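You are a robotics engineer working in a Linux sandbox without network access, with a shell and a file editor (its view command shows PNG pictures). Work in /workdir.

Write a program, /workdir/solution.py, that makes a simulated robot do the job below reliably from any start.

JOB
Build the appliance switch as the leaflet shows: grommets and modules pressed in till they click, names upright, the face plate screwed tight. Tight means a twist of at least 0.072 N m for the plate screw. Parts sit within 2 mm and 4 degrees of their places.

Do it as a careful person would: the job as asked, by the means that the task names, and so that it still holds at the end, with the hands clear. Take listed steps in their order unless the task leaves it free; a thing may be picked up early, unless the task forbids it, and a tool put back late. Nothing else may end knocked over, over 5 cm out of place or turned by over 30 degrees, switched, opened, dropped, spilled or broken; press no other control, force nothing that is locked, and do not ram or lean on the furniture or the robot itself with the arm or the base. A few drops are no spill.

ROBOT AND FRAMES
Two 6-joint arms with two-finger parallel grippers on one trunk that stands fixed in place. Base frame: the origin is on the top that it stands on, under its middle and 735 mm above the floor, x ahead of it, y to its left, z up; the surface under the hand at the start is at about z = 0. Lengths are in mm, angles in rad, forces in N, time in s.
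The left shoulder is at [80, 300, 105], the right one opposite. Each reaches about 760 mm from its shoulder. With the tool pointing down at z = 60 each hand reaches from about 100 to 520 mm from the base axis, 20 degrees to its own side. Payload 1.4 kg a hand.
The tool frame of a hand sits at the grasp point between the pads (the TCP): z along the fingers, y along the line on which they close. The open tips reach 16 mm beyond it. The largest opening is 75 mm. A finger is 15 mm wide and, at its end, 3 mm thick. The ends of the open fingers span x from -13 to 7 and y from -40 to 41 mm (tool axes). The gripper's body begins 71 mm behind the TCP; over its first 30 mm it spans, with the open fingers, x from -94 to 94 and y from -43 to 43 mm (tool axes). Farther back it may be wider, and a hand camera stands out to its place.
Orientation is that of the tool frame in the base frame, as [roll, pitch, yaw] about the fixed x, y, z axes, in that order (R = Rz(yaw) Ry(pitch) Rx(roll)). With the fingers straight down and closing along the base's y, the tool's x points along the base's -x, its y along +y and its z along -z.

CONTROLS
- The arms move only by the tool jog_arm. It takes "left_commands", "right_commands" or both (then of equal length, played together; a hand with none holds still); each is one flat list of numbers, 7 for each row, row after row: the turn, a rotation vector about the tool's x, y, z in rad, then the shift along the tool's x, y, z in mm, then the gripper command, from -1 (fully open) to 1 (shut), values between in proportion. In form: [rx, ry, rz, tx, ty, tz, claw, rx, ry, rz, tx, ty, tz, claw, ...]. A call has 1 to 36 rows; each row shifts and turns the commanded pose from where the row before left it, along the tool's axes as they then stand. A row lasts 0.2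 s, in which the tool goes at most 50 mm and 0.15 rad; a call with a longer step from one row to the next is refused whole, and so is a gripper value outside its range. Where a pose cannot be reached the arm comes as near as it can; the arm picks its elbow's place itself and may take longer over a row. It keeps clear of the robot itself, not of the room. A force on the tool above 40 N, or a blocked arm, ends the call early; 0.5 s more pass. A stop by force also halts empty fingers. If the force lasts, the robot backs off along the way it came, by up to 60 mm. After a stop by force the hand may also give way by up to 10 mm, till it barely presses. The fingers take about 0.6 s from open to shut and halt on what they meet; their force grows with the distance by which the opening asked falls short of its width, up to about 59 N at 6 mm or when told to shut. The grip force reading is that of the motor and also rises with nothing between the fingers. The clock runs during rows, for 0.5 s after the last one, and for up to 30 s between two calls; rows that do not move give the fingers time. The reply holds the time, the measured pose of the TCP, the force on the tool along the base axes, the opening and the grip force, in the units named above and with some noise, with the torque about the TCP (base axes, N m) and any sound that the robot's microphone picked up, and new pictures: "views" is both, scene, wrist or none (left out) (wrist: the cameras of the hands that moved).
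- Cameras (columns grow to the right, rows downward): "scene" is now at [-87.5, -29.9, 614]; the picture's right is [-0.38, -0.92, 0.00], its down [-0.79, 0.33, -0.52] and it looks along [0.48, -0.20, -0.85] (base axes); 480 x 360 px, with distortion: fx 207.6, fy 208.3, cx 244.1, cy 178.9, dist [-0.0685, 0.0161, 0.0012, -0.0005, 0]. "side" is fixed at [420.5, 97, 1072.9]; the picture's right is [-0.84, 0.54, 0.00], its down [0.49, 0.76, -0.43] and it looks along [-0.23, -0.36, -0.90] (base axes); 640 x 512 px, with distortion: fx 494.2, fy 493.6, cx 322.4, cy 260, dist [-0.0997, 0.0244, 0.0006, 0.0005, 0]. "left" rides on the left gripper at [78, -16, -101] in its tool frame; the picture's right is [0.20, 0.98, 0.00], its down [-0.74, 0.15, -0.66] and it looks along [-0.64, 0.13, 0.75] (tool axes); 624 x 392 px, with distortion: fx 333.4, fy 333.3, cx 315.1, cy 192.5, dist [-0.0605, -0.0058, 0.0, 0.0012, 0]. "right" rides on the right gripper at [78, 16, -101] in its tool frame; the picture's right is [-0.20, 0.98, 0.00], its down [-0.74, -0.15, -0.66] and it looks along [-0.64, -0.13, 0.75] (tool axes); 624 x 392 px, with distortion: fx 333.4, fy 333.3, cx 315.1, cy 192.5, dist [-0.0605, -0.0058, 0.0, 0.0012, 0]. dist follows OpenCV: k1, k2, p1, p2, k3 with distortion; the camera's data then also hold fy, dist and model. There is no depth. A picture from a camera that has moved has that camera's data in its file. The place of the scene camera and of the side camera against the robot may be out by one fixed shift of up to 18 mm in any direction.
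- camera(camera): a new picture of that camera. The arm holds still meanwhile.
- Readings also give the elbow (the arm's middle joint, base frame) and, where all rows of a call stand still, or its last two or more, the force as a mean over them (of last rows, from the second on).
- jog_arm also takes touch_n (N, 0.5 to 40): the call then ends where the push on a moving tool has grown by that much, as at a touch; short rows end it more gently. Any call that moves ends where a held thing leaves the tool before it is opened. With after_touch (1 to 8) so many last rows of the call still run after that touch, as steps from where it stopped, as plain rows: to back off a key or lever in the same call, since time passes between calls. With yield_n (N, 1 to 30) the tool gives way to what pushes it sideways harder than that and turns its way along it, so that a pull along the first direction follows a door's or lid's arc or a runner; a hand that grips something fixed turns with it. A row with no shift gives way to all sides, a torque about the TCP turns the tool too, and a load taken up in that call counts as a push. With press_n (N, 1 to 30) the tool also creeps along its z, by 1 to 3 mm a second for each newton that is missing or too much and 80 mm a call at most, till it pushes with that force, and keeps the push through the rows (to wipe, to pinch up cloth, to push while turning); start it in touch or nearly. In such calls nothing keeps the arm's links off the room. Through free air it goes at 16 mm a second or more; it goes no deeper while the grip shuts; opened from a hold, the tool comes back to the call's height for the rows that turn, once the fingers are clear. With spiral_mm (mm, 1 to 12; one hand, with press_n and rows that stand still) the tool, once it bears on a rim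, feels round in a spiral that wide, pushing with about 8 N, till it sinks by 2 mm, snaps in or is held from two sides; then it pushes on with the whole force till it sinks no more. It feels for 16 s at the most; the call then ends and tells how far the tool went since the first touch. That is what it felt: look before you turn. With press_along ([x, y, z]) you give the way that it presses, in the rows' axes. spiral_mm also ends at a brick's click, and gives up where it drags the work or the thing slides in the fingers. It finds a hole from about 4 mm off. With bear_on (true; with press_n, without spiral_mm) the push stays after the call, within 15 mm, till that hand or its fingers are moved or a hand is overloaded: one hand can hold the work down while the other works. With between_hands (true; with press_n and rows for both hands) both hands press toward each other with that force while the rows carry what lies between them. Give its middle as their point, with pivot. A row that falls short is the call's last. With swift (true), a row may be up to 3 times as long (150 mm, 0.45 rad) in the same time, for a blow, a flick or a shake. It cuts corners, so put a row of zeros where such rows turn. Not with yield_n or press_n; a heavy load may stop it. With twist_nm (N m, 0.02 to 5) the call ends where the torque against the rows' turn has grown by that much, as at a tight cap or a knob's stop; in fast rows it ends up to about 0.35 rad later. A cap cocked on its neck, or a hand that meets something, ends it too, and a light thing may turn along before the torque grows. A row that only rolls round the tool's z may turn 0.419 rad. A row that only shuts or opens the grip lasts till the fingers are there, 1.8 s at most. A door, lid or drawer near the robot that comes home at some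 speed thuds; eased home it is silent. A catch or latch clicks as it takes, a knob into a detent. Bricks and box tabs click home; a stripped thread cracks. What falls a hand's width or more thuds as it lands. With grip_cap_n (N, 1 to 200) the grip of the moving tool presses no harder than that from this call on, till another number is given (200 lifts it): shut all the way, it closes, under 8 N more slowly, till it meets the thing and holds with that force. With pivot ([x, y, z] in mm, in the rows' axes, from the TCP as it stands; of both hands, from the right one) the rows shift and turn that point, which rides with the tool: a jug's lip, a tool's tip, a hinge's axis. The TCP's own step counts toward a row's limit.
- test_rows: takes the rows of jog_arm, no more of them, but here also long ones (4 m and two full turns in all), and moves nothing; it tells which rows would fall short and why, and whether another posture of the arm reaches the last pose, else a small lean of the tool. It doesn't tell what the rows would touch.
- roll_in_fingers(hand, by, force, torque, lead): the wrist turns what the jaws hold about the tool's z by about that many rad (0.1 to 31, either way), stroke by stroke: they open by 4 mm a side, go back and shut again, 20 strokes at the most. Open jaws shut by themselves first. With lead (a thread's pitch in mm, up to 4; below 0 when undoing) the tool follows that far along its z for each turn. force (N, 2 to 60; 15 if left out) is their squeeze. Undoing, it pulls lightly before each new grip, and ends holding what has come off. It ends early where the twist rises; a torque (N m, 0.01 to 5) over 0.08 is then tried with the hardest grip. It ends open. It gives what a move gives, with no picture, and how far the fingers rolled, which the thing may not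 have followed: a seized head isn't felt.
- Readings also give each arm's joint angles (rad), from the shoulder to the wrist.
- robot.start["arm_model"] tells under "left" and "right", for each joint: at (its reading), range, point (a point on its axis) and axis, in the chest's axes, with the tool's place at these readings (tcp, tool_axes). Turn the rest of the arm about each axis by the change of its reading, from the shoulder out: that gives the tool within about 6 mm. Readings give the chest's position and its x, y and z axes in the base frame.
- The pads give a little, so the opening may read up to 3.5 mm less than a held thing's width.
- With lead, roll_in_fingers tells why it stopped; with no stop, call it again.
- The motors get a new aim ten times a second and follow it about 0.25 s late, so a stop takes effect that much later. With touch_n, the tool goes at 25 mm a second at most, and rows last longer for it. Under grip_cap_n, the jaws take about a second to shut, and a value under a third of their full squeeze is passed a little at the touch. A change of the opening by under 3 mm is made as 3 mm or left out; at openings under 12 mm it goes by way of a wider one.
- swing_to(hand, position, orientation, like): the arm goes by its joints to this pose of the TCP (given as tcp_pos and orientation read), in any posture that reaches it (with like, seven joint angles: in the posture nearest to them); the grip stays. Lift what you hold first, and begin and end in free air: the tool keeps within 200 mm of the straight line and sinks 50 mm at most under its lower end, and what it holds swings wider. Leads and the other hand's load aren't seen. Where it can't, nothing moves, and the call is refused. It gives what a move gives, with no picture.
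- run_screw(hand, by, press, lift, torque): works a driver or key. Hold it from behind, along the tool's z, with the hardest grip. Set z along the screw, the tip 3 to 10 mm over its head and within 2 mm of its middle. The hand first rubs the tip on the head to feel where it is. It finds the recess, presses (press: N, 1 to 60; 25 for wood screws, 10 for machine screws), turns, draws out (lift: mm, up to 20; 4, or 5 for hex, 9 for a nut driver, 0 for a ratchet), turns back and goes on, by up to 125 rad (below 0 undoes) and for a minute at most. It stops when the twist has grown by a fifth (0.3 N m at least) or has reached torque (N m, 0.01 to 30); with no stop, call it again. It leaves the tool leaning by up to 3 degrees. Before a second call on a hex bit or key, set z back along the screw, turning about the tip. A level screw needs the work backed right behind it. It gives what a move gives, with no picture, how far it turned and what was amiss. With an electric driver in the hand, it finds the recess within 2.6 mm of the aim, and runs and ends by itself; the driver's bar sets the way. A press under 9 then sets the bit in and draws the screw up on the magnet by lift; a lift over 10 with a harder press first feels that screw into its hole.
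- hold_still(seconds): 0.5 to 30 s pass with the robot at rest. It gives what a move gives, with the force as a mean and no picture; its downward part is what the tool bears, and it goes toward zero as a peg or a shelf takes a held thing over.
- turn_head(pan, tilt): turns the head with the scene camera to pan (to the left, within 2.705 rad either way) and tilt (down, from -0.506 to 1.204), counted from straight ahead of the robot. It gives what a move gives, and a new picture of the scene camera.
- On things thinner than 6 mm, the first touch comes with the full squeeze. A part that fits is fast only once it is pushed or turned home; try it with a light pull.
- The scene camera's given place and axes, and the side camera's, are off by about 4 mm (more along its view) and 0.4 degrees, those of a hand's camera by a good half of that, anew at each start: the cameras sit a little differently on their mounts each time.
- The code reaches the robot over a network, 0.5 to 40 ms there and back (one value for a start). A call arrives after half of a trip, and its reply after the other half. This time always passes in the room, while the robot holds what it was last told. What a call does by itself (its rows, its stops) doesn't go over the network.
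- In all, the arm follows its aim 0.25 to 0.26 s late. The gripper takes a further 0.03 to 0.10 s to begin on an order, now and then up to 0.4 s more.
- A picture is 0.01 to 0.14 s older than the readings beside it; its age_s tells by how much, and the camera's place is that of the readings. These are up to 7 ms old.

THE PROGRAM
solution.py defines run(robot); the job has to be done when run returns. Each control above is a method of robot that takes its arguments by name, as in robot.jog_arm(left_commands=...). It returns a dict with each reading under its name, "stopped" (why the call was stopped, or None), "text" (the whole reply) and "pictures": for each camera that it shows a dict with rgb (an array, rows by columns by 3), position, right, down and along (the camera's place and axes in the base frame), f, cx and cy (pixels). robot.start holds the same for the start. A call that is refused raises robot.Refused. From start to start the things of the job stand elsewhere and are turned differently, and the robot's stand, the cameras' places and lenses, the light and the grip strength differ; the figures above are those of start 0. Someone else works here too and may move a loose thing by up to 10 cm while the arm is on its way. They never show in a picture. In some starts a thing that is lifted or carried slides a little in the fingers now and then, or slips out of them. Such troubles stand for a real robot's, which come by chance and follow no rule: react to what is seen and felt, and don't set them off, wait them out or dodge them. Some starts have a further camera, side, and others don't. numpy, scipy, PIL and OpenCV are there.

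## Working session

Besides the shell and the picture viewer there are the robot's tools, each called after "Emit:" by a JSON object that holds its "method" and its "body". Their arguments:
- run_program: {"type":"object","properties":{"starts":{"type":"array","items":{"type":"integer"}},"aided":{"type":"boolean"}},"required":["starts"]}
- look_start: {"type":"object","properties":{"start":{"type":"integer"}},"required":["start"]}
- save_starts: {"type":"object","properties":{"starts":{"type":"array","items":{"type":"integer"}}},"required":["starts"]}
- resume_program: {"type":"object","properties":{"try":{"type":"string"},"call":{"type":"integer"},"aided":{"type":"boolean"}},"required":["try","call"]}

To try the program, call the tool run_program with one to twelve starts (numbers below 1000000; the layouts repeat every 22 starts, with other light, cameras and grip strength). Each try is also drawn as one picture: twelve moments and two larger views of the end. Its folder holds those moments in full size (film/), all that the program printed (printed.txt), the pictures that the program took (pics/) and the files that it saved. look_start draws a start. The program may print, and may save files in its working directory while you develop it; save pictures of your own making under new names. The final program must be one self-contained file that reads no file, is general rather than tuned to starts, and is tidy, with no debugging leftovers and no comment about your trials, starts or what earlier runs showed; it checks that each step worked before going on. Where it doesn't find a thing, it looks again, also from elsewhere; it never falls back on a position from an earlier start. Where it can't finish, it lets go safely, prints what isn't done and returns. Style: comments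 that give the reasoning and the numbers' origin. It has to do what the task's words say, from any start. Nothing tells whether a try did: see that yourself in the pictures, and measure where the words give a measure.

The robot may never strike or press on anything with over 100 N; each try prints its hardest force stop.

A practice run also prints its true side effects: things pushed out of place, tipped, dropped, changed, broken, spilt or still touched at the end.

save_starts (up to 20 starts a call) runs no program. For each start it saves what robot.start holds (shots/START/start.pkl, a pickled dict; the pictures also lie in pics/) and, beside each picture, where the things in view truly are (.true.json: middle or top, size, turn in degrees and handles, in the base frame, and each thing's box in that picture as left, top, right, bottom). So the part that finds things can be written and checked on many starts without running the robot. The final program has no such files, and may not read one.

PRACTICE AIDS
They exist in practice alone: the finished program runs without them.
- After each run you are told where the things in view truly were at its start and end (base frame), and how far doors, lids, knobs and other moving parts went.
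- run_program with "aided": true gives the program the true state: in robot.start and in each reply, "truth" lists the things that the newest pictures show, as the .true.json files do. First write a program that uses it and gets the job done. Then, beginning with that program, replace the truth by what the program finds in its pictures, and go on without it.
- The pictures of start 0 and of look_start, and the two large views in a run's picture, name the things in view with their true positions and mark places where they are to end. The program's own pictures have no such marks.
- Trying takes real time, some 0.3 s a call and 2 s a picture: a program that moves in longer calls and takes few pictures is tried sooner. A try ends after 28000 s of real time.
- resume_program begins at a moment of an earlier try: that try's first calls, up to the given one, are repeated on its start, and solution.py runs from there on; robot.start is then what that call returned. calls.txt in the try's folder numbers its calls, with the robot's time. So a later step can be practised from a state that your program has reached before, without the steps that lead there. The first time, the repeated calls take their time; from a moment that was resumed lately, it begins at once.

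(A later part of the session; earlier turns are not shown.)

Emit:
{"method": "run_program", "body": {"starts": [140,141,142,143,144,145,146,147,148,149], "aided": true}}

```text
start 140: the program crashed; ended at 302 s after 179 calls; force stops 0; side effects: none; picture: runs/060_start140/film.png
truly, at the start (base frame, mm): grid yoke middle [214.0, -59.0, 22.0], turned -98.0 degrees; grid yoke middle [291.0, -69.0, 22.0], turned -98.0 degrees; face plate middle [417.0, -86.0, 22.0], turned -98.0 degrees; cable grommet middle [408.0, -469.0, 8.0], turned -92.0 degrees; cable grommet middle [408.0, -520.0, 8.0], turned -114.0 degrees; oven switch module middle [342.0, -519.0, 17.0], turned -84.0 degrees; hob switch module middle [252.0, -569.0, 17.0], turned -63.0 degrees; hood switch module middle [353.0, -667.0, 17.0], turned -121.0 degrees; boiling tap switch module middle [159.0, -365.0, 17.0], turned -84.0 degrees; fridge switch module middle [143.0, -602.0, 17.0], turned -75.0 degrees; freezer switch module middle [399.0, -580.0, 17.0], turned -96.0 degrees; dishwasher switch module middle [179.0, -505.0, 17.0], turned -68.0 degrees; wine cooler switch module middle [297.0, -466.0, 17.0], turned -111.0 degrees; plate screw middle [475.0, -546.0, 21.0], turned -72.0 degrees; leg socket middle [356.0, 243.0, 28.0], turned -90.0 degrees; levelling foot middle [465.0, 243.0, 21.0], turned -90.0 degrees
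truly, at the end (base frame, mm): grid yoke middle [323.0, -295.0, 52.0], turned -90.0 degrees; grid yoke middle [387.0, -295.0, 52.0], turned -90.0 degrees; face plate middle [416.0, -84.0, 22.0], turned -97.0 degrees; cable grommet middle [408.0, -469.0, 8.0], turned -92.0 degrees; cable grommet middle [408.0, -520.0, 8.0], turned -114.0 degrees; oven switch module middle [342.0, -519.0, 17.0], turned -84.0 degrees; hob switch module middle [252.0, -569.0, 17.0], turned -63.0 degrees; hood switch module middle [353.0, -667.0, 17.0], turned -121.0 degrees; boiling tap switch module middle [159.0, -365.0, 17.0], turned -84.0 degrees; fridge switch module middle [143.0, -602.0, 17.0], turned -75.0 degrees; freezer switch module middle [399.0, -580.0, 17.0], turned -96.0 degrees; dishwasher switch module middle [179.0, -505.0, 17.0], turned -68.0 degrees; wine cooler switch module middle [297.0, -466.0, 17.0], turned -111.0 degrees; leg socket middle [356.0, 243.0, 28.0], turned -90.0 degrees; levelling foot middle [465.0, 243.0, 21.0], turned -90.0 degrees; plate rest middle [338.0, -75.0, 9.0], turned -98.0 degrees
plate: test drop
face plate: it is not home yet
Traceback (most recent call last):
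  File "solution.py", line 1930, in run
    try: _run(Rec(robot))
         ~~~~^^^^^^^^^^^^
  File "solution.py", line 1886, in run
    jobs[0][1]()
    ~~~~~~~~~~^^
  File "solution.py", line 1374, in fit_part
    self.persist(step, advance)
    ~~~~~~~~~~~~^^^^^^^^^^^^^^^
  File "solution.py", line 2047, in persist2
    try: persist(s,step,adv,5)
         ~~~~~~~^^^^^^^^^^^^^^
  File "solution.py", line 1999, in persist
    pickle.dump(STATES,open('states.pkl','wb')); note('==',title,'call',s.arm.robot.n+RESUME.get('call',0)); tries_cap=(3,) if RESUME else a; _persist(s,step,adv,*tries_cap,**k)
                                                                                                                                              ~~~~~~~~^^^^^^^^^^^^^^^^^^^^^^^^^^^
  File "solution.py", line 1346, in persist
    if advance():
       ~~~~~~~^^
  File "solution.py", line 1365, in advance
    self.insert()
    ~~~~~~~~~~~^^
  File "solution.py", line 1941, in g
    try: r=f(s,*a,**k)
           ~^^^^^^^^^^
  File "solution.py", line 1740, in insert
    entry = self.line_up()
  File "solution.py", line 1941, in g
    try: r=f(s,*a,**k)
           ~^^^^^^^^^^
  File "solution.py", line 1673, in line_up
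    self.carry_over(step.seat)
    ~~~~~~~~~~~~~~~^^^^^^^^^^^
  File "solution.py", line 2038, in carry_over
    if st.kind is PLATES and QUICK: note('RECOVERED'); s.put_back(); raise KeyboardInterrupt
                                                                     ^^^^^^^^^^^^^^^^^^^^^^^
KeyboardInterrupt

During handling of the above exception, another exception occurred:

Traceback (most recent call last):
  File "solution.py", line 2053, in run
    try: _run2(robot)
         ~~~~~^^^^^^^
  File "solution.py", line 1932, in run
    finally: pickle.dump(dict(log=LOG,views=VIEWS,moves=MOVES,real=(T0,time.time()),start={k:v for k,v in robot.start.items() if k!='pictures'}),open('log.pkl','wb'))
             ~~~~~~~~~~~^^^^^^^^^^^^^^^^^^^^^^^^^^^^^^^^^^^^^^^^^^^^^^^^^^^^^^^^^^^^^^^^^^^^^^^^^^^^^^^^^^^^^^^^^^^^^^^^^^^^^^^^^^^^^^^^^^^^^^^^^^^^^^^^^^^^^^^^^^^^^^
_pickle.PicklingError: Can't pickle <class '<run_path>.Shape'>: import of module '<run_path>' failed

start 141: the program crashed; ended at 447 s after 210 calls; force stops 0; side effects: none; picture: runs/060_start141/film.png
truly, at the start (base frame, mm): grid yoke middle [187.0, -91.0, 22.0], turned -85.0 degrees; grid yoke middle [265.0, -85.0, 22.0], turned -85.0 degrees; face plate middle [392.0, -75.0, 22.0], turned -85.0 degrees; cable grommet middle [398.0, -441.0, 8.0], turned -86.0 degrees; cable grommet middle [385.0, -495.0, 8.0], turned -86.0 degrees; oven switch module middle [328.0, -517.0, 17.0], turned -104.0 degrees; hob switch module middle [182.0, -582.0, 17.0], turned -113.0 degrees; hood switch module middle [306.0, -639.0, 17.0], turned -106.0 degrees; boiling tap switch module middle [141.0, -389.0, 17.0], turned -84.0 degrees; fridge switch module middle [225.0, -637.0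, 17.0], turned -122.0 degrees; freezer switch module middle [295.0, -584.0, 17.0], turned -61.0 degrees; dishwasher switch module middle [176.0, -463.0, 17.0], turned -112.0 degrees; wine cooler switch module middle [278.0, -462.0, 17.0], turned -85.0 degrees; leg socket middle [356.0, 243.0, 28.0], turned -90.0 degrees; levelling foot middle [465.0, 243.0, 21.0], turned -90.0 degrees; socket block middle [310.0, 243.0, 9.0], turned -90.0 degrees
truly, at the end (base frame, mm): grid yoke middle [328.0, -284.0, 47.0], turned -76.0 degrees; grid yoke middle [388.0, -295.0, 52.0], turned -90.0 degrees; face plate middle [391.0, -72.0, 22.0], turned -85.0 degrees; cable grommet middle [398.0, -441.0, 8.0], turned -86.0 degrees; cable grommet middle [385.0, -495.0, 8.0], turned -86.0 degrees; oven switch module middle [328.0, -517.0, 17.0], turned -104.0 degrees; hob switch module middle [182.0, -582.0, 17.0], turned -113.0 degrees; hood switch module middle [306.0, -639.0, 17.0], turned -106.0 degrees; boiling tap switch module middle [141.0, -389.0, 17.0], turned -84.0 degrees; fridge switch module middle [225.0, -637.0, 17.0], turned -122.0 degrees; freezer switch module middle [295.0, -584.0, 17.0], turned -61.0 degrees; dishwasher switch module middle [176.0, -463.0, 17.0], turned -112.0 degrees; wine cooler switch module middle [278.0, -462.0, 17.0], turned -85.0 degrees; leg socket middle [356.0, 243.0, 28.0], turned -90.0 degrees; levelling foot middle [465.0, 243.0, 21.0], turned -90.0 degrees; plate rest middle [312.0, -81.0, 9.0], turned -85.0 degrees
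oke
face plate: test drop
face plate: test drop
Traceback (most recent call last):
  File "solution.py", line 1930, in run
    try: _run(Rec(robot))
         ~~~~^^^^^^^^^^^^
  File "solution.py", line 1886, in run
    jobs[0][1]()
    ~~~~~~~~~~^^
  File "solution.py", line 1374, in fit_part
    self.persist(step, advance)
    ~~~~~~~~~~~~^^^^^^^^^^^^^^^
  File "solution.py", line 2047, in persist2
    try: persist(s,step,adv,5)
         ~~~~~~~^^^^^^^^^^^^^^
  File "solution.py", line 1999, in persist
    pickle.dump(STATES,open('states.pkl','wb')); note('==',title,'call',s.arm.robot.n+RESUME.get('call',0)); tries_cap=(3,) if RESUME else a; _persist(s,step,adv,*tries_cap,**k)
                                                                                                                                              ~~~~~~~~^^^^^^^^^^^^^^^^^^^^^^^^^^^
  File "solution.py", line 1346, in persist
    if advance():
       ~~~~~~~^^
  File "solution.py", line 1365, in advance
    self.insert()
    ~~~~~~~~~~~^^
  File "solution.py", line 1941, in g
    try: r=f(s,*a,**k)
           ~^^^^^^^^^^
  File "solution.py", line 1740, in insert
    entry = self.line_up()
  File "solution.py", line 1941, in g
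    try: r=f(s,*a,**k)
           ~^^^^^^^^^^
  File "solution.py", line 1673, in line_up
    self.carry_over(step.seat)
    ~~~~~~~~~~~~~~~^^^^^^^^^^^
  File "solution.py", line 2038, in carry_over
    if st.kind is PLATES and QUICK: note('RECOVERED'); s.put_back(); raise KeyboardInterrupt
                                                                     ^^^^^^^^^^^^^^^^^^^^^^^
KeyboardInterrupt

During handling of the above exception, another exception occurred:

Traceback (most recent call last):
  File "solution.py", line 2053, in run
    try: _run2(robot)
         ~~~~~^^^^^^^
  File "solution.py", line 1932, in run
    finally: pickle.dump(dict(log=LOG,views=VIEWS,moves=MOVES,real=(T0,time.time()),start={k:v for k,v in robot.start.items() if k!='pictures'}),open('log.pkl','wb'))
             ~~~~~~~~~~~^^^^^^^^^^^^^^^^^^^^^^^^^^^^^^^^^^^^^^^^^^^^^^^^^^^^^^^^^^^^^^^^^^^^^^^^^^^^^^^^^^^^^^^^^^^^^^^^^^^^^^^^^^^^^^^^^^^^^^^^^^^^^^^^^^^^^^^^^^^^^^
_pickle.PicklingError: Can't pickle <class '<run_path>.Shape'>: import of module '<run_path>' failed

start 142: the program crashed; ended at 375 s after 197 calls; force stops 0; side effects: none; picture: runs/060_start142/film.png
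truly, at the start (base frame, mm): grid yoke middle [169.0, -83.0, 22.0], turned -87.0 degrees; grid yoke middle [247.0, -79.0, 22.0], turned -87.0 degrees; face plate middle [374.0, -73.0, 22.0], turned -87.0 degrees; cable grommet middle [388.0, -456.0, 8.0], turned -105.0 degrees; cable grommet middle [389.0, -528.0, 8.0], turned -102.0 degrees; oven switch module middle [298.0, -515.0, 17.0], turned -58.0 degrees; hob switch module middle [169.0, -540.0, 17.0], turned -110.0 degrees; hood switch module middle [338.0, -675.0, 17.0], turned -103.0 degrees; boiling tap switch module middle [185.0, -420.0, 17.0], turned -109.0 degrees; fridge switch module middle [237.0, -579.0, 17.0], turned -121.0 degrees; freezer switch module middle [357.0, -604.0, 17.0], turned -73.0 degrees; dishwasher switch module middle [227.0, -484.0, 17.0], turned -88.0 degrees; wine cooler switch module middle [306.0, -442.0, 17.0], turned -89.0 degrees; leg socket middle [356.0, 243.0, 28.0], turned -90.0 degrees; levelling foot middle [465.0, 243.0, 21.0], turned -90.0 degrees; socket block middle [310.0, 243.0, 9.0], turned -90.0 degrees
truly, at the end (base frame, mm): grid yoke middle [323.0, -295.0, 52.0], turned -90.0 degrees; grid yoke middle [387.0, -295.0, 52.0], turned -90.0 degrees; face plate middle [375.0, -72.0, 22.0], turned -87.0 degrees; cable grommet middle [388.0, -456.0, 8.0], turned -105.0 degrees; cable grommet middle [389.0, -528.0, 8.0], turned -102.0 degrees; oven switch module middle [298.0, -515.0, 17.0], turned -58.0 degrees; hob switch module middle [169.0, -540.0, 17.0], turned -110.0 degrees; hood switch module middle [338.0, -675.0, 17.0], turned -103.0 degrees; boiling tap switch module middle [185.0, -420.0, 17.0], turned -109.0 degrees; fridge switch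 module middle [237.0, -579.0, 17.0], turned -121.0 degrees; freezer switch module middle [357.0, -604.0, 17.0], turned -73.0 degrees; dishwasher switch module middle [227.0, -484.0, 17.0], turned -88.0 degrees; wine cooler switch module middle [306.0, -442.0, 17.0], turned -89.0 degrees; leg socket middle [356.0, 243.0, 28.0], turned -90.0 degrees; levelling foot middle [465.0, 243.0, 21.0], turned -90.0 degrees; plate rest middle [292.0, -64.0, 9.0], turned -86.0 degrees
rop
face plate: test drop
face plate: test drop
Traceback (most recent call last):
  File "solution.py", line 1930, in run
    try: _run(Rec(robot))
         ~~~~^^^^^^^^^^^^
  File "solution.py", line 1886, in run
    jobs[0][1]()
    ~~~~~~~~~~^^
  File "solution.py", line 1374, in fit_part
    self.persist(step, advance)
    ~~~~~~~~~~~~^^^^^^^^^^^^^^^
  File "solution.py", line 2047, in persist2
    try: persist(s,step,adv,5)
         ~~~~~~~^^^^^^^^^^^^^^
  File "solution.py", line 1999, in persist
    pickle.dump(STATES,open('states.pkl','wb')); note('==',title,'call',s.arm.robot.n+RESUME.get('call',0)); tries_cap=(3,) if RESUME else a; _persist(s,step,adv,*tries_cap,**k)
                                                                                                                                              ~~~~~~~~^^^^^^^^^^^^^^^^^^^^^^^^^^^
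  File "solution.py", line 1346, in persist
    if advance():
       ~~~~~~~^^
  File "solution.py", line 1365, in advance
    self.insert()
    ~~~~~~~~~~~^^
  File "solution.py", line 1941, in g
    try: r=f(s,*a,**k)
           ~^^^^^^^^^^
  File "solution.py", line 1740, in insert
    entry = self.line_up()
  File "solution.py", line 1941, in g
    try: r=f(s,*a,**k)
           ~^^^^^^^^^^
  File "solution.py", line 1673, in line_up
    self.carry_over(step.seat)
    ~~~~~~~~~~~~~~~^^^^^^^^^^^
  File "solution.py", line 2038, in carry_over
    if st.kind is PLATES and QUICK: note('RECOVERED'); s.put_back(); raise KeyboardInterrupt
                                                                     ^^^^^^^^^^^^^^^^^^^^^^^
KeyboardInterrupt

During handling of the above exception, another exception occurred:

Traceback (most recent call last):
  File "solution.py", line 2053, in run
    try: _run2(robot)
         ~~~~~^^^^^^^
  File "solution.py", line 1932, in run
    finally: pickle.dump(dict(log=LOG,views=VIEWS,moves=MOVES,real=(T0,time.time()),start={k:v for k,v in robot.start.items() if k!='pictures'}),open('log.pkl','wb'))
             ~~~~~~~~~~~^^^^^^^^^^^^^^^^^^^^^^^^^^^^^^^^^^^^^^^^^^^^^^^^^^^^^^^^^^^^^^^^^^^^^^^^^^^^^^^^^^^^^^^^^^^^^^^^^^^^^^^^^^^^^^^^^^^^^^^^^^^^^^^^^^^^^^^^^^^^^^
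_pickle.PicklingError: Can't pickle <class '<run_path>.Shape'>: import of module '<run_path>' failed

start 143: the program crashed; ended at 324 s after 169 calls; force stops 0; side effects: none; picture: runs/060_start143/film.png
truly, at the start (base frame, mm): grid yoke middle [187.0, -98.0, 22.0], turned -90.0 degrees; grid yoke middle [265.0, -99.0, 22.0], turned -90.0 degrees; face plate middle [392.0, -100.0, 22.0], turned -90.0 degrees; cable grommet middle [352.0, -447.0, 8.0], turned -85.0 degrees; cable grommet middle [392.0, -528.0, 8.0], turned -83.0 degrees; oven switch module middle [307.0, -511.0, 17.0], turned -77.0 degrees; hob switch module middle [256.0, -575.0, 17.0], turned -85.0 degrees; hood switch module middle [393.0, -592.0, 17.0], turned -103.0 degrees; boiling tap switch module middle [182.0, -467.0, 17.0], turned -78.0 degrees; fridge switch module middle [208.0, -647.0, 17.0], turned -94.0 degrees; freezer switch module middle [335.0, -571.0, 17.0], turned -101.0 degrees; dishwasher switch module middle [220.0, -517.0, 17.0], turned -80.0 degrees; wine cooler switch module middle [272.0, -445.0, 17.0], turned -82.0 degrees; leg socket middle [356.0, 243.0, 28.0], turned -90.0 degrees; levelling foot middle [465.0, 243.0, 21.0], turned -90.0 degrees; socket block middle [310.0, 243.0, 9.0], turned -90.0 degrees
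truly, at the end (base frame, mm): grid yoke middle [323.0, -295.0, 52.0], turned -90.0 degrees; grid yoke middle [387.0, -295.0, 52.0], turned -90.0 degrees; face plate middle [390.0, -100.0, 22.0], turned -91.0 degrees; cable grommet middle [352.0, -447.0, 8.0], turned -85.0 degrees; cable grommet middle [392.0, -528.0, 8.0], turned -83.0 degrees; oven switch module middle [307.0, -511.0, 17.0], turned -77.0 degrees; hob switch module middle [256.0, -575.0, 17.0], turned -85.0 degrees; hood switch module middle [393.0, -592.0, 17.0], turned -103.0 degrees; boiling tap switch module middle [182.0, -467.0, 17.0], turned -78.0 degrees; fridge switch module middle [208.0, -647.0, 17.0], turned -94.0 degrees; freezer switch module middle [335.0, -571.0, 17.0], turned -101.0 degrees; dishwasher switch module middle [220.0, -517.0, 17.0], turned -80.0 degrees; wine cooler switch module middle [272.0, -445.0, 17.0], turned -82.0 degrees; leg socket middle [356.0, 243.0, 28.0], turned -90.0 degrees; levelling foot middle [465.0, 243.0, 21.0], turned -90.0 degrees; plate rest middle [312.0, -99.0, 9.0], turned -90.0 degrees
rop
face plate: test drop
face plate: test drop
Traceback (most recent call last):
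  File "solution.py", line 1930, in run
    try: _run(Rec(robot))
         ~~~~^^^^^^^^^^^^
  File "solution.py", line 1886, in run
    jobs[0][1]()
    ~~~~~~~~~~^^
  File "solution.py", line 1374, in fit_part
    self.persist(step, advance)
    ~~~~~~~~~~~~^^^^^^^^^^^^^^^
  File "solution.py", line 2047, in persist2
    try: persist(s,step,adv,5)
         ~~~~~~~^^^^^^^^^^^^^^
  File "solution.py", line 1999, in persist
    pickle.dump(STATES,open('states.pkl','wb')); note('==',title,'call',s.arm.robot.n+RESUME.get('call',0)); tries_cap=(3,) if RESUME else a; _persist(s,step,adv,*tries_cap,**k)
                                                                                                                                              ~~~~~~~~^^^^^^^^^^^^^^^^^^^^^^^^^^^
  File "solution.py", line 1346, in persist
    if advance():
       ~~~~~~~^^
  File "solution.py", line 1365, in advance
    self.insert()
    ~~~~~~~~~~~^^
  File "solution.py", line 1941, in g
    try: r=f(s,*a,**k)
           ~^^^^^^^^^^
  File "solution.py", line 1740, in insert
    entry = self.line_up()
  File "solution.py", line 1941, in g
    try: r=f(s,*a,**k)
           ~^^^^^^^^^^
  File "solution.py", line 1673, in line_up
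    self.carry_over(step.seat)
    ~~~~~~~~~~~~~~~^^^^^^^^^^^
  File "solution.py", line 2038, in carry_over
    if st.kind is PLATES and QUICK: note('RECOVERED'); s.put_back(); raise KeyboardInterrupt
                                                                     ^^^^^^^^^^^^^^^^^^^^^^^
KeyboardInterrupt

During handling of the above exception, another exception occurred:

Traceback (most recent call last):
  File "solution.py", line 2053, in run
    try: _run2(robot)
         ~~~~~^^^^^^^
  File "solution.py", line 1932, in run
    finally: pickle.dump(dict(log=LOG,views=VIEWS,moves=MOVES,real=(T0,time.time()),start={k:v for k,v in robot.start.items() if k!='pictures'}),open('log.pkl','wb'))
             ~~~~~~~~~~~^^^^^^^^^^^^^^^^^^^^^^^^^^^^^^^^^^^^^^^^^^^^^^^^^^^^^^^^^^^^^^^^^^^^^^^^^^^^^^^^^^^^^^^^^^^^^^^^^^^^^^^^^^^^^^^^^^^^^^^^^^^^^^^^^^^^^^^^^^^^^^
_pickle.PicklingError: Can't pickle <class '<run_path>.Shape'>: import of module '<run_path>' failed

start 144: the program crashed; ended at 317 s after 175 calls; force stops 0; side effects: none; picture: runs/060_start144/film.png
truly, at the start (base frame, mm): grid yoke middle [228.0, -92.0, 22.0], turned -89.0 degrees; grid yoke middle [306.0, -90.0, 22.0], turned -89.0 degrees; face plate middle [433.0, -87.0, 22.0], turned -89.0 degrees; cable grommet middle [398.0, -465.0, 8.0], turned -94.0 degrees; cable grommet middle [395.0, -511.0, 8.0], turned -94.0 degrees; oven switch module middle [198.0, -372.0, 17.0], turned -93.0 degrees; hob switch module middle [127.0, -530.0, 17.0], turned -81.0 degrees; hood switch module middle [354.0, -639.0, 17.0], turned -70.0 degrees; boiling tap switch module middle [182.0, -450.0, 17.0], turned -62.0 degrees; fridge switch module middle [216.0, -604.0, 17.0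], turned -51.0 degrees; freezer switch module middle [337.0, -512.0, 17.0], turned -79.0 degrees; dishwasher switch module middle [292.0, -562.0, 17.0], turned -75.0 degrees; wine cooler switch module middle [311.0, -443.0, 17.0], turned -88.0 degrees; leg socket middle [356.0, 243.0, 28.0], turned -90.0 degrees; levelling foot middle [465.0, 243.0, 21.0], turned -90.0 degrees; socket block middle [310.0, 243.0, 9.0], turned -90.0 degrees
truly, at the end (base frame, mm): grid yoke middle [323.0, -295.0, 52.0], turned -90.0 degrees; grid yoke middle [387.0, -295.0, 52.0], turned -90.0 degrees; face plate middle [432.0, -87.0, 22.0], turned -89.0 degrees; cable grommet middle [398.0, -465.0, 8.0], turned -94.0 degrees; cable grommet middle [395.0, -511.0, 8.0], turned -94.0 degrees; oven switch module middle [198.0, -372.0, 17.0], turned -93.0 degrees; hob switch module middle [127.0, -530.0, 17.0], turned -81.0 degrees; hood switch module middle [354.0, -639.0, 17.0], turned -70.0 degrees; boiling tap switch module middle [182.0, -450.0, 17.0], turned -62.0 degrees; fridge switch module middle [216.0, -604.0, 17.0], turned -51.0 degrees; freezer switch module middle [337.0, -512.0, 17.0], turned -79.0 degrees; dishwasher switch module middle [292.0, -562.0, 17.0], turned -75.0 degrees; wine cooler switch module middle [311.0, -443.0, 17.0], turned -88.0 degrees; leg socket middle [356.0, 243.0, 28.0], turned -90.0 degrees; levelling foot middle [465.0, 243.0, 21.0], turned -90.0 degrees; plate rest middle [353.0, -89.0, 9.0], turned -89.0 degrees
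rop
face plate: test drop
face plate: test drop
Traceback (most recent call last):
  File "solution.py", line 1930, in run
    try: _run(Rec(robot))
         ~~~~^^^^^^^^^^^^
  File "solution.py", line 1886, in run
    jobs[0][1]()
    ~~~~~~~~~~^^
  File "solution.py", line 1374, in fit_part
    self.persist(step, advance)
    ~~~~~~~~~~~~^^^^^^^^^^^^^^^
  File "solution.py", line 2047, in persist2
    try: persist(s,step,adv,5)
         ~~~~~~~^^^^^^^^^^^^^^
  File "solution.py", line 1999, in persist
    pickle.dump(STATES,open('states.pkl','wb')); note('==',title,'call',s.arm.robot.n+RESUME.get('call',0)); tries_cap=(3,) if RESUME else a; _persist(s,step,adv,*tries_cap,**k)
                                                                                                                                              ~~~~~~~~^^^^^^^^^^^^^^^^^^^^^^^^^^^
  File "solution.py", line 1346, in persist
    if advance():
       ~~~~~~~^^
  File "solution.py", line 1365, in advance
    self.insert()
    ~~~~~~~~~~~^^
  File "solution.py", line 1941, in g
    try: r=f(s,*a,**k)
           ~^^^^^^^^^^
  File "solution.py", line 1740, in insert
    entry = self.line_up()
  File "solution.py", line 1941, in g
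    try: r=f(s,*a,**k)
           ~^^^^^^^^^^
  File "solution.py", line 1673, in line_up
    self.carry_over(step.seat)
    ~~~~~~~~~~~~~~~^^^^^^^^^^^
  File "solution.py", line 2038, in carry_over
    if st.kind is PLATES and QUICK: note('RECOVERED'); s.put_back(); raise KeyboardInterrupt
                                                                     ^^^^^^^^^^^^^^^^^^^^^^^
KeyboardInterrupt

During handling of the above exception, another exception occurred:

Traceback (most recent call last):
  File "solution.py", line 2053, in run
    try: _run2(robot)
         ~~~~~^^^^^^^
  File "solution.py", line 1932, in run
    finally: pickle.dump(dict(log=LOG,views=VIEWS,moves=MOVES,real=(T0,time.time()),start={k:v for k,v in robot.start.items() if k!='pictures'}),open('log.pkl','wb'))
             ~~~~~~~~~~~^^^^^^^^^^^^^^^^^^^^^^^^^^^^^^^^^^^^^^^^^^^^^^^^^^^^^^^^^^^^^^^^^^^^^^^^^^^^^^^^^^^^^^^^^^^^^^^^^^^^^^^^^^^^^^^^^^^^^^^^^^^^^^^^^^^^^^^^^^^^^^
_pickle.PicklingError: Can't pickle <class '<run_path>.Shape'>: import of module '<run_path>' failed

start 145: the program crashed; ended at 343 s after 196 calls; force stops 0; side effects: none; picture: runs/060_start145/film.png
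truly, at the start (base frame, mm): grid yoke middle [162.0, -90.0, 22.0], turned -87.0 degrees; grid yoke middle [240.0, -86.0, 22.0], turned -87.0 degrees; face plate middle [366.0, -81.0, 22.0], turned -87.0 degrees; cable grommet middle [340.0, -466.0, 8.0], turned -124.0 degrees; cable grommet middle [435.0, -510.0, 8.0], turned -122.0 degrees; oven switch module middle [336.0, -518.0, 17.0], turned -82.0 degrees; hob switch module middle [142.0, -519.0, 17.0], turned -64.0 degrees; hood switch module middle [318.0, -637.0, 17.0], turned -78.0 degrees; boiling tap switch module middle [183.0, -373.0, 17.0], turned -88.0 degrees; fridge switch module middle [191.0, -595.0, 17.0], turned -99.0 degrees; freezer switch module middle [294.0, -583.0, 17.0], turned -75.0 degrees; dishwasher switch module middle [279.0, -532.0, 17.0], turned -89.0 degrees; wine cooler switch module middle [254.0, -480.0, 17.0], turned -114.0 degrees; leg socket middle [356.0, 243.0, 28.0], turned -90.0 degrees; levelling foot middle [465.0, 243.0, 21.0], turned -90.0 degrees; socket block middle [310.0, 243.0, 9.0], turned -90.0 degrees
truly, at the end (base frame, mm): grid yoke middle [323.0, -295.0, 52.0], turned -90.0 degrees; grid yoke middle [387.0, -295.0, 52.0], turned -90.0 degrees; face plate middle [368.0, -81.0, 22.0], turned -88.0 degrees; cable grommet middle [340.0, -466.0, 8.0], turned -124.0 degrees; cable grommet middle [435.0, -510.0, 8.0], turned -122.0 degrees; oven switch module middle [336.0, -518.0, 17.0], turned -82.0 degrees; hob switch module middle [142.0, -519.0, 17.0], turned -64.0 degrees; hood switch module middle [318.0, -637.0, 17.0], turned -78.0 degrees; boiling tap switch module middle [183.0, -373.0, 17.0], turned -88.0 degrees; fridge switch module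 middle [191.0, -595.0, 17.0], turned -99.0 degrees; freezer switch module middle [294.0, -583.0, 17.0], turned -75.0 degrees; dishwasher switch module middle [279.0, -532.0, 17.0], turned -89.0 degrees; wine cooler switch module middle [254.0, -480.0, 17.0], turned -114.0 degrees; leg socket middle [356.0, 243.0, 28.0], turned -90.0 degrees; levelling foot middle [465.0, 243.0, 21.0], turned -90.0 degrees; plate rest middle [286.0, -88.0, 9.0], turned -90.0 degrees
rop
face plate: test drop
face plate: test drop
Traceback (most recent call last):
  File "solution.py", line 1930, in run
    try: _run(Rec(robot))
         ~~~~^^^^^^^^^^^^
  File "solution.py", line 1886, in run
    jobs[0][1]()
    ~~~~~~~~~~^^
  File "solution.py", line 1374, in fit_part
    self.persist(step, advance)
    ~~~~~~~~~~~~^^^^^^^^^^^^^^^
  File "solution.py", line 2047, in persist2
    try: persist(s,step,adv,5)
         ~~~~~~~^^^^^^^^^^^^^^
  File "solution.py", line 1999, in persist
    pickle.dump(STATES,open('states.pkl','wb')); note('==',title,'call',s.arm.robot.n+RESUME.get('call',0)); tries_cap=(3,) if RESUME else a; _persist(s,step,adv,*tries_cap,**k)
                                                                                                                                              ~~~~~~~~^^^^^^^^^^^^^^^^^^^^^^^^^^^
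  File "solution.py", line 1346, in persist
    if advance():
       ~~~~~~~^^
  File "solution.py", line 1365, in advance
    self.insert()
    ~~~~~~~~~~~^^
  File "solution.py", line 1941, in g
    try: r=f(s,*a,**k)
           ~^^^^^^^^^^
  File "solution.py", line 1740, in insert
    entry = self.line_up()
  File "solution.py", line 1941, in g
    try: r=f(s,*a,**k)
           ~^^^^^^^^^^
  File "solution.py", line 1673, in line_up
    self.carry_over(step.seat)
    ~~~~~~~~~~~~~~~^^^^^^^^^^^
  File "solution.py", line 2038, in carry_over
    if st.kind is PLATES and QUICK: note('RECOVERED'); s.put_back(); raise KeyboardInterrupt
                                                                     ^^^^^^^^^^^^^^^^^^^^^^^
KeyboardInterrupt

During handling of the above exception, another exception occurred:

Traceback (most recent call last):
  File "solution.py", line 2053, in run
    try: _run2(robot)
         ~~~~~^^^^^^^
  File "solution.py", line 1932, in run
    finally: pickle.dump(dict(log=LOG,views=VIEWS,moves=MOVES,real=(T0,time.time()),start={k:v for k,v in robot.start.items() if k!='pictures'}),open('log.pkl','wb'))
             ~~~~~~~~~~~^^^^^^^^^^^^^^^^^^^^^^^^^^^^^^^^^^^^^^^^^^^^^^^^^^^^^^^^^^^^^^^^^^^^^^^^^^^^^^^^^^^^^^^^^^^^^^^^^^^^^^^^^^^^^^^^^^^^^^^^^^^^^^^^^^^^^^^^^^^^^^
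_pickle.PicklingError: Can't pickle <class '<run_path>.Shape'>: import of module '<run_path>' failed

start 146: the program crashed; ended at 527 s after 261 calls; force stops 0; side effects: none; picture: runs/060_start146/film.png
truly, at the start (base frame, mm): grid yoke middle [105.0, -62.0, 22.0], turned -98.0 degrees; grid yoke middle [182.0, -73.0, 22.0], turned -98.0 degrees; face plate middle [308.0, -92.0, 22.0], turned -98.0 degrees; cable grommet middle [390.0, -455.0, 8.0], turned -90.0 degrees; cable grommet middle [364.0, -508.0, 8.0], turned -81.0 degrees; oven switch module middle [311.0, -504.0, 17.0], turned -98.0 degrees; hob switch module middle [163.0, -523.0, 17.0], turned -67.0 degrees; hood switch module middle [325.0, -630.0, 17.0], turned -70.0 degrees; boiling tap switch module middle [172.0, -332.0, 17.0], turned -84.0 degrees; fridge switch module middle [148.0, -619.0, 17.0], turned -57.0 degrees; freezer switch module middle [246.0, -467.0, 17.0], turned -99.0 degrees; dishwasher switch module middle [186.0, -399.0, 17.0], turned -99.0 degrees; wine cooler switch module middle [328.0, -446.0, 17.0], turned -88.0 degrees; leg socket middle [356.0, 243.0, 28.0], turned -90.0 degrees; levelling foot middle [465.0, 243.0, 21.0], turned -90.0 degrees; socket block middle [310.0, 243.0, 9.0], turned -90.0 degrees
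truly, at the end (base frame, mm): grid yoke middle [213.0, -215.0, 17.0], turned -133.0 degrees; grid yoke middle [210.0, -239.0, 21.0], turned -74.0 degrees; face plate middle [354.0, -274.0, 64.0], turned -91.0 degrees; cable grommet middle [390.0, -455.0, 8.0], turned -90.0 degrees; cable grommet middle [364.0, -508.0, 8.0], turned -81.0 degrees; oven switch module middle [311.0, -504.0, 17.0], turned -98.0 degrees; hob switch module middle [163.0, -523.0, 17.0], turned -67.0 degrees; hood switch module middle [325.0, -630.0, 17.0], turned -70.0 degrees; boiling tap switch module middle [172.0, -332.0, 17.0], turned -84.0 degrees; fridge switch module middle [148.0, -619.0, 17.0], turned -57.0 degrees; freezer switch module middle [246.0, -467.0, 17.0], turned -99.0 degrees; dishwasher switch module middle [186.0, -399.0, 17.0], turned -99.0 degrees; wine cooler switch module middle [328.0, -446.0, 17.0], turned -88.0 degrees; plate screw middle [447.0, -519.0, 21.0], turned -75.0 degrees; leg socket middle [356.0, 243.0, 28.0], turned -90.0 degrees; levelling foot middle [465.0, 243.0, 21.0], turned -90.0 degrees
top yoke: test drop
top yoke: the yoke is not where it was seen
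top yoke: the yoke is not where it was seen
top yoke: the yoke is not where it was seen
top yoke: the yoke is not where it was seen
given up top yoke
bottom yoke: test drop
bottom yoke: the yoke is not where it was seen
bottom yoke: the yoke is not where it was seen
bottom yoke: the yoke is not where it was seen
bottom yoke: the yoke is not where it was seen
given up bottom yoke
face plate: the fingers shut to 31.2 mm, which is no face plate
face plate: test drop
face plate: test drop
face plate: the box is not to be found
face plate: the box is not to be found
given up face plate
The switch is built.
Traceback (most recent call last):
  File "solution.py", line 2053, in run
    try: _run2(robot)
         ~~~~~^^^^^^^
  File "solution.py", line 1932, in run
    finally: pickle.dump(dict(log=LOG,views=VIEWS,moves=MOVES,real=(T0,time.time()),start={k:v for k,v in robot.start.items() if k!='pictures'}),open('log.pkl','wb'))
             ~~~~~~~~~~~^^^^^^^^^^^^^^^^^^^^^^^^^^^^^^^^^^^^^^^^^^^^^^^^^^^^^^^^^^^^^^^^^^^^^^^^^^^^^^^^^^^^^^^^^^^^^^^^^^^^^^^^^^^^^^^^^^^^^^^^^^^^^^^^^^^^^^^^^^^^^^
_pickle.PicklingError: Can't pickle <class '<run_path>.Shape'>: import of module '<run_path>' failed

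start 147: the program crashed; ended at 310 s after 173 calls; force stops 0; side effects: none; picture: runs/060_start147/film.png
truly, at the start (base frame, mm): grid yoke middle [111.0, -110.0, 22.0], turned -84.0 degrees; grid yoke middle [188.0, -102.0, 22.0], turned -84.0 degrees; face plate middle [315.0, -89.0, 22.0], turned -84.0 degrees; cable grommet middle [343.0, -452.0, 8.0], turned -102.0 degrees; cable grommet middle [378.0, -515.0, 8.0], turned -57.0 degrees; oven switch module middle [316.0, -501.0, 17.0], turned -84.0 degrees; hob switch module middle [180.0, -590.0, 17.0], turned -105.0 degrees; hood switch module middle [277.0, -665.0, 17.0], turned -88.0 degrees; boiling tap switch module middle [202.0, -362.0, 17.0], turned -94.0 degrees; fridge switch module middle [113.0, -583.0, 17.0], turned -108.0 degrees; freezer switch module middle [177.0, -486.0, 17.0], turned -90.0 degrees; dishwasher switch module middle [290.0, -557.0, 17.0], turned -111.0 degrees; wine cooler switch module middle [284.0, -443.0, 17.0], turned -93.0 degrees; leg socket middle [356.0, 243.0, 28.0], turned -90.0 degrees; levelling foot middle [465.0, 243.0, 21.0], turned -90.0 degrees; socket block middle [310.0, 243.0, 9.0], turned -90.0 degrees
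truly, at the end (base frame, mm): grid yoke middle [323.0, -295.0, 52.0], turned -90.0 degrees; grid yoke middle [387.0, -295.0, 52.0], turned -90.0 degrees; face plate middle [312.0, -89.0, 22.0], turned -84.0 degrees; cable grommet middle [343.0, -452.0, 8.0], turned -102.0 degrees; cable grommet middle [378.0, -515.0, 8.0], turned -57.0 degrees; oven switch module middle [316.0, -501.0, 17.0], turned -84.0 degrees; hob switch module middle [180.0, -590.0, 17.0], turned -105.0 degrees; hood switch module middle [277.0, -665.0, 17.0], turned -88.0 degrees; boiling tap switch module middle [202.0, -362.0, 17.0], turned -94.0 degrees; fridge switch module middle [113.0, -583.0, 17.0], turned -108.0 degrees; freezer switch module middle [177.0, -486.0, 17.0], turned -90.0 degrees; dishwasher switch module middle [290.0, -557.0, 17.0], turned -111.0 degrees; wine cooler switch module middle [284.0, -443.0, 17.0], turned -93.0 degrees; leg socket middle [356.0, 243.0, 28.0], turned -90.0 degrees; levelling foot middle [465.0, 243.0, 21.0], turned -90.0 degrees; plate rest middle [235.0, -97.0, 9.0], turned -84.0 degrees
rop
face plate: test drop
face plate: test drop
Traceback (most recent call last):
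  File "solution.py", line 1930, in run
    try: _run(Rec(robot))
         ~~~~^^^^^^^^^^^^
  File "solution.py", line 1886, in run
    jobs[0][1]()
    ~~~~~~~~~~^^
  File "solution.py", line 1374, in fit_part
    self.persist(step, advance)
    ~~~~~~~~~~~~^^^^^^^^^^^^^^^
  File "solution.py", line 2047, in persist2
    try: persist(s,step,adv,5)
         ~~~~~~~^^^^^^^^^^^^^^
  File "solution.py", line 1999, in persist
    pickle.dump(STATES,open('states.pkl','wb')); note('==',title,'call',s.arm.robot.n+RESUME.get('call',0)); tries_cap=(3,) if RESUME else a; _persist(s,step,adv,*tries_cap,**k)
                                                                                                                                              ~~~~~~~~^^^^^^^^^^^^^^^^^^^^^^^^^^^
  File "solution.py", line 1346, in persist
    if advance():
       ~~~~~~~^^
  File "solution.py", line 1365, in advance
    self.insert()
    ~~~~~~~~~~~^^
  File "solution.py", line 1941, in g
    try: r=f(s,*a,**k)
           ~^^^^^^^^^^
  File "solution.py", line 1740, in insert
    entry = self.line_up()
  File "solution.py", line 1941, in g
    try: r=f(s,*a,**k)
           ~^^^^^^^^^^
  File "solution.py", line 1673, in line_up
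    self.carry_over(step.seat)
    ~~~~~~~~~~~~~~~^^^^^^^^^^^
  File "solution.py", line 2038, in carry_over
    if st.kind is PLATES and QUICK: note('RECOVERED'); s.put_back(); raise KeyboardInterrupt
                                                                     ^^^^^^^^^^^^^^^^^^^^^^^
KeyboardInterrupt

During handling of the above exception, another exception occurred:

Traceback (most recent call last):
  File "solution.py", line 2053, in run
    try: _run2(robot)
         ~~~~~^^^^^^^
  File "solution.py", line 1932, in run
    finally: pickle.dump(dict(log=LOG,views=VIEWS,moves=MOVES,real=(T0,time.time()),start={k:v for k,v in robot.start.items() if k!='pictures'}),open('log.pkl','wb'))
             ~~~~~~~~~~~^^^^^^^^^^^^^^^^^^^^^^^^^^^^^^^^^^^^^^^^^^^^^^^^^^^^^^^^^^^^^^^^^^^^^^^^^^^^^^^^^^^^^^^^^^^^^^^^^^^^^^^^^^^^^^^^^^^^^^^^^^^^^^^^^^^^^^^^^^^^^^
_pickle.PicklingError: Can't pickle <class '<run_path>.Shape'>: import of module '<run_path>' failed

start 148: the program crashed; ended at 339 s after 174 calls; force stops 0; side effects: none; picture: runs/060_start148/film.png
truly, at the start (base frame, mm): grid yoke middle [179.0, -84.0, 22.0], turned -92.0 degrees; grid yoke middle [257.0, -87.0, 22.0], turned -92.0 degrees; face plate middle [384.0, -91.0, 22.0], turned -92.0 degrees; cable grommet middle [386.0, -453.0, 8.0], turned -100.0 degrees; cable grommet middle [390.0, -513.0, 8.0], turned -90.0 degrees; oven switch module middle [295.0, -518.0, 17.0], turned -82.0 degrees; hob switch module middle [177.0, -494.0, 17.0], turned -55.0 degrees; hood switch module middle [197.0, -561.0, 17.0], turned -85.0 degrees; boiling tap switch module middle [186.0, -401.0, 17.0], turned -68.0 degrees; fridge switch module middle [375.0, -611.0, 17.0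], turned -79.0 degrees; freezer switch module middle [382.0, -559.0, 17.0], turned -92.0 degrees; dishwasher switch module middle [256.0, -467.0, 17.0], turned -77.0 degrees; wine cooler switch module middle [328.0, -472.0, 17.0], turned -102.0 degrees; leg socket middle [356.0, 243.0, 28.0], turned -90.0 degrees; levelling foot middle [465.0, 243.0, 21.0], turned -90.0 degrees; socket block middle [310.0, 243.0, 9.0], turned -90.0 degrees
truly, at the end (base frame, mm): grid yoke middle [323.0, -295.0, 52.0], turned -90.0 degrees; grid yoke middle [387.0, -295.0, 52.0], turned -90.0 degrees; face plate middle [385.0, -91.0, 22.0], turned -92.0 degrees; cable grommet middle [386.0, -453.0, 8.0], turned -100.0 degrees; cable grommet middle [390.0, -513.0, 8.0], turned -90.0 degrees; oven switch module middle [295.0, -518.0, 17.0], turned -82.0 degrees; hob switch module middle [177.0, -494.0, 17.0], turned -55.0 degrees; hood switch module middle [197.0, -561.0, 17.0], turned -85.0 degrees; boiling tap switch module middle [186.0, -401.0, 17.0], turned -68.0 degrees; fridge switch module middle [375.0, -611.0, 17.0], turned -79.0 degrees; freezer switch module middle [382.0, -559.0, 17.0], turned -92.0 degrees; dishwasher switch module middle [256.0, -467.0, 17.0], turned -77.0 degrees; wine cooler switch module middle [328.0, -472.0, 17.0], turned -102.0 degrees; leg socket middle [356.0, 243.0, 28.0], turned -90.0 degrees; levelling foot middle [465.0, 243.0, 21.0], turned -90.0 degrees; plate rest middle [304.0, -88.0, 9.0], turned -92.0 degrees
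rop
face plate: test drop
face plate: test drop
Traceback (most recent call last):
  File "solution.py", line 1930, in run
    try: _run(Rec(robot))
         ~~~~^^^^^^^^^^^^
  File "solution.py", line 1886, in run
    jobs[0][1]()
    ~~~~~~~~~~^^
  File "solution.py", line 1374, in fit_part
    self.persist(step, advance)
    ~~~~~~~~~~~~^^^^^^^^^^^^^^^
  File "solution.py", line 2047, in persist2
    try: persist(s,step,adv,5)
         ~~~~~~~^^^^^^^^^^^^^^
  File "solution.py", line 1999, in persist
    pickle.dump(STATES,open('states.pkl','wb')); note('==',title,'call',s.arm.robot.n+RESUME.get('call',0)); tries_cap=(3,) if RESUME else a; _persist(s,step,adv,*tries_cap,**k)
                                                                                                                                              ~~~~~~~~^^^^^^^^^^^^^^^^^^^^^^^^^^^
  File "solution.py", line 1346, in persist
    if advance():
       ~~~~~~~^^
  File "solution.py", line 1365, in advance
    self.insert()
    ~~~~~~~~~~~^^
  File "solution.py", line 1941, in g
    try: r=f(s,*a,**k)
           ~^^^^^^^^^^
  File "solution.py", line 1740, in insert
    entry = self.line_up()
  File "solution.py", line 1941, in g
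    try: r=f(s,*a,**k)
           ~^^^^^^^^^^
  File "solution.py", line 1673, in line_up
    self.carry_over(step.seat)
    ~~~~~~~~~~~~~~~^^^^^^^^^^^
  File "solution.py", line 2038, in carry_over
    if st.kind is PLATES and QUICK: note('RECOVERED'); s.put_back(); raise KeyboardInterrupt
                                                                     ^^^^^^^^^^^^^^^^^^^^^^^
KeyboardInterrupt

During handling of the above exception, another exception occurred:

Traceback (most recent call last):
  File "solution.py", line 2053, in run
    try: _run2(robot)
         ~~~~~^^^^^^^
  File "solution.py", line 1932, in run
    finally: pickle.dump(dict(log=LOG,views=VIEWS,moves=MOVES,real=(T0,time.time()),start={k:v for k,v in robot.start.items() if k!='pictures'}),open('log.pkl','wb'))
             ~~~~~~~~~~~^^^^^^^^^^^^^^^^^^^^^^^^^^^^^^^^^^^^^^^^^^^^^^^^^^^^^^^^^^^^^^^^^^^^^^^^^^^^^^^^^^^^^^^^^^^^^^^^^^^^^^^^^^^^^^^^^^^^^^^^^^^^^^^^^^^^^^^^^^^^^^
_pickle.PicklingError: Can't pickle <class '<run_path>.Shape'>: import of module '<run_path>' failed

start 149: the program crashed; ended at 482 s after 226 calls; force stops 0; side effects: none; picture: runs/060_start149/film.png
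truly, at the start (base frame, mm): grid yoke middle [152.0, -59.0, 22.0], turned -100.0 degrees; grid yoke middle [229.0, -72.0, 22.0], turned -100.0 degrees; face plate middle [354.0, -93.0, 22.0], turned -100.0 degrees; cable grommet middle [290.0, -454.0, 8.0], turned -89.0 degrees; cable grommet middle [366.0, -451.0, 8.0], turned -103.0 degrees; oven switch module middle [297.0, -510.0, 17.0], turned -106.0 degrees; hob switch module middle [190.0, -555.0, 17.0], turned -92.0 degrees; hood switch module middle [402.0, -612.0, 17.0], turned -88.0 degrees; boiling tap switch module middle [183.0, -369.0, 17.0], turned -100.0 degrees; fridge switch module middle [160.0, -615.0, 17.0], turned -125.0 degrees; freezer switch module middle [412.0, -562.0, 17.0], turned -55.0 degrees; dishwasher switch module middle [184.0, -479.0, 17.0], turned -88.0 degrees; wine cooler switch module middle [201.0, -420.0, 17.0], turned -89.0 degrees; plate screw middle [500.0, -505.0, 21.0], turned -109.0 degrees; leg socket middle [356.0, 243.0, 28.0], turned -90.0 degrees; levelling foot middle [465.0, 243.0, 21.0], turned -90.0 degrees
truly, at the end (base frame, mm): grid yoke middle [323.0, -295.0, 52.0], turned -90.0 degrees; grid yoke middle [387.0, -295.0, 52.0], turned -90.0 degrees; face plate middle [354.0, -92.0, 22.0], turned -99.0 degrees; cable grommet middle [290.0, -454.0, 8.0], turned -89.0 degrees; cable grommet middle [366.0, -451.0, 8.0], turned -103.0 degrees; oven switch module middle [297.0, -510.0, 17.0], turned -106.0 degrees; hob switch module middle [190.0, -555.0, 17.0], turned -92.0 degrees; hood switch module middle [402.0, -612.0, 17.0], turned -88.0 degrees; boiling tap switch module middle [183.0, -369.0, 17.0], turned -100.0 degrees; fridge switch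 module middle [160.0, -615.0, 17.0], turned -125.0 degrees; freezer switch module middle [412.0, -562.0, 17.0], turned -55.0 degrees; dishwasher switch module middle [184.0, -479.0, 17.0], turned -88.0 degrees; wine cooler switch module middle [201.0, -420.0, 17.0], turned -89.0 degrees; leg socket middle [356.0, 243.0, 28.0], turned -90.0 degrees; levelling foot middle [465.0, 243.0, 21.0], turned -90.0 degrees; plate rest middle [275.0, -79.0, 9.0], turned -100.0 degrees
rop
face plate: test drop
face plate: test drop
Traceback (most recent call last):
  File "solution.py", line 1930, in run
    try: _run(Rec(robot))
         ~~~~^^^^^^^^^^^^
  File "solution.py", line 1886, in run
    jobs[0][1]()
    ~~~~~~~~~~^^
  File "solution.py", line 1374, in fit_part
    self.persist(step, advance)
    ~~~~~~~~~~~~^^^^^^^^^^^^^^^
  File "solution.py", line 2047, in persist2
    try: persist(s,step,adv,5)
         ~~~~~~~^^^^^^^^^^^^^^
  File "solution.py", line 1999, in persist
    pickle.dump(STATES,open('states.pkl','wb')); note('==',title,'call',s.arm.robot.n+RESUME.get('call',0)); tries_cap=(3,) if RESUME else a; _persist(s,step,adv,*tries_cap,**k)
                                                                                                                                              ~~~~~~~~^^^^^^^^^^^^^^^^^^^^^^^^^^^
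  File "solution.py", line 1346, in persist
    if advance():
       ~~~~~~~^^
  File "solution.py", line 1365, in advance
    self.insert()
    ~~~~~~~~~~~^^
  File "solution.py", line 1941, in g
    try: r=f(s,*a,**k)
           ~^^^^^^^^^^
  File "solution.py", line 1740, in insert
    entry = self.line_up()
  File "solution.py", line 1941, in g
    try: r=f(s,*a,**k)
           ~^^^^^^^^^^
  File "solution.py", line 1673, in line_up
    self.carry_over(step.seat)
    ~~~~~~~~~~~~~~~^^^^^^^^^^^
  File "solution.py", line 2038, in carry_over
    if st.kind is PLATES and QUICK: note('RECOVERED'); s.put_back(); raise KeyboardInterrupt
                                                                     ^^^^^^^^^^^^^^^^^^^^^^^
KeyboardInterrupt

During handling of the above exception, another exception occurred:

Traceback (most recent call last):
  File "solution.py", line 2053, in run
    try: _run2(robot)
         ~~~~~^^^^^^^
  File "solution.py", line 1932, in run
    finally: pickle.dump(dict(log=LOG,views=VIEWS,moves=MOVES,real=(T0,time.time()),start={k:v for k,v in robot.start.items() if k!='pictures'}),open('log.pkl','wb'))
             ~~~~~~~~~~~^^^^^^^^^^^^^^^^^^^^^^^^^^^^^^^^^^^^^^^^^^^^^^^^^^^^^^^^^^^^^^^^^^^^^^^^^^^^^^^^^^^^^^^^^^^^^^^^^^^^^^^^^^^^^^^^^^^^^^^^^^^^^^^^^^^^^^^^^^^^^^
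_pickle.PicklingError: Can't pickle <class '<run_path>.Shape'>: import of module '<run_path>' failed
```

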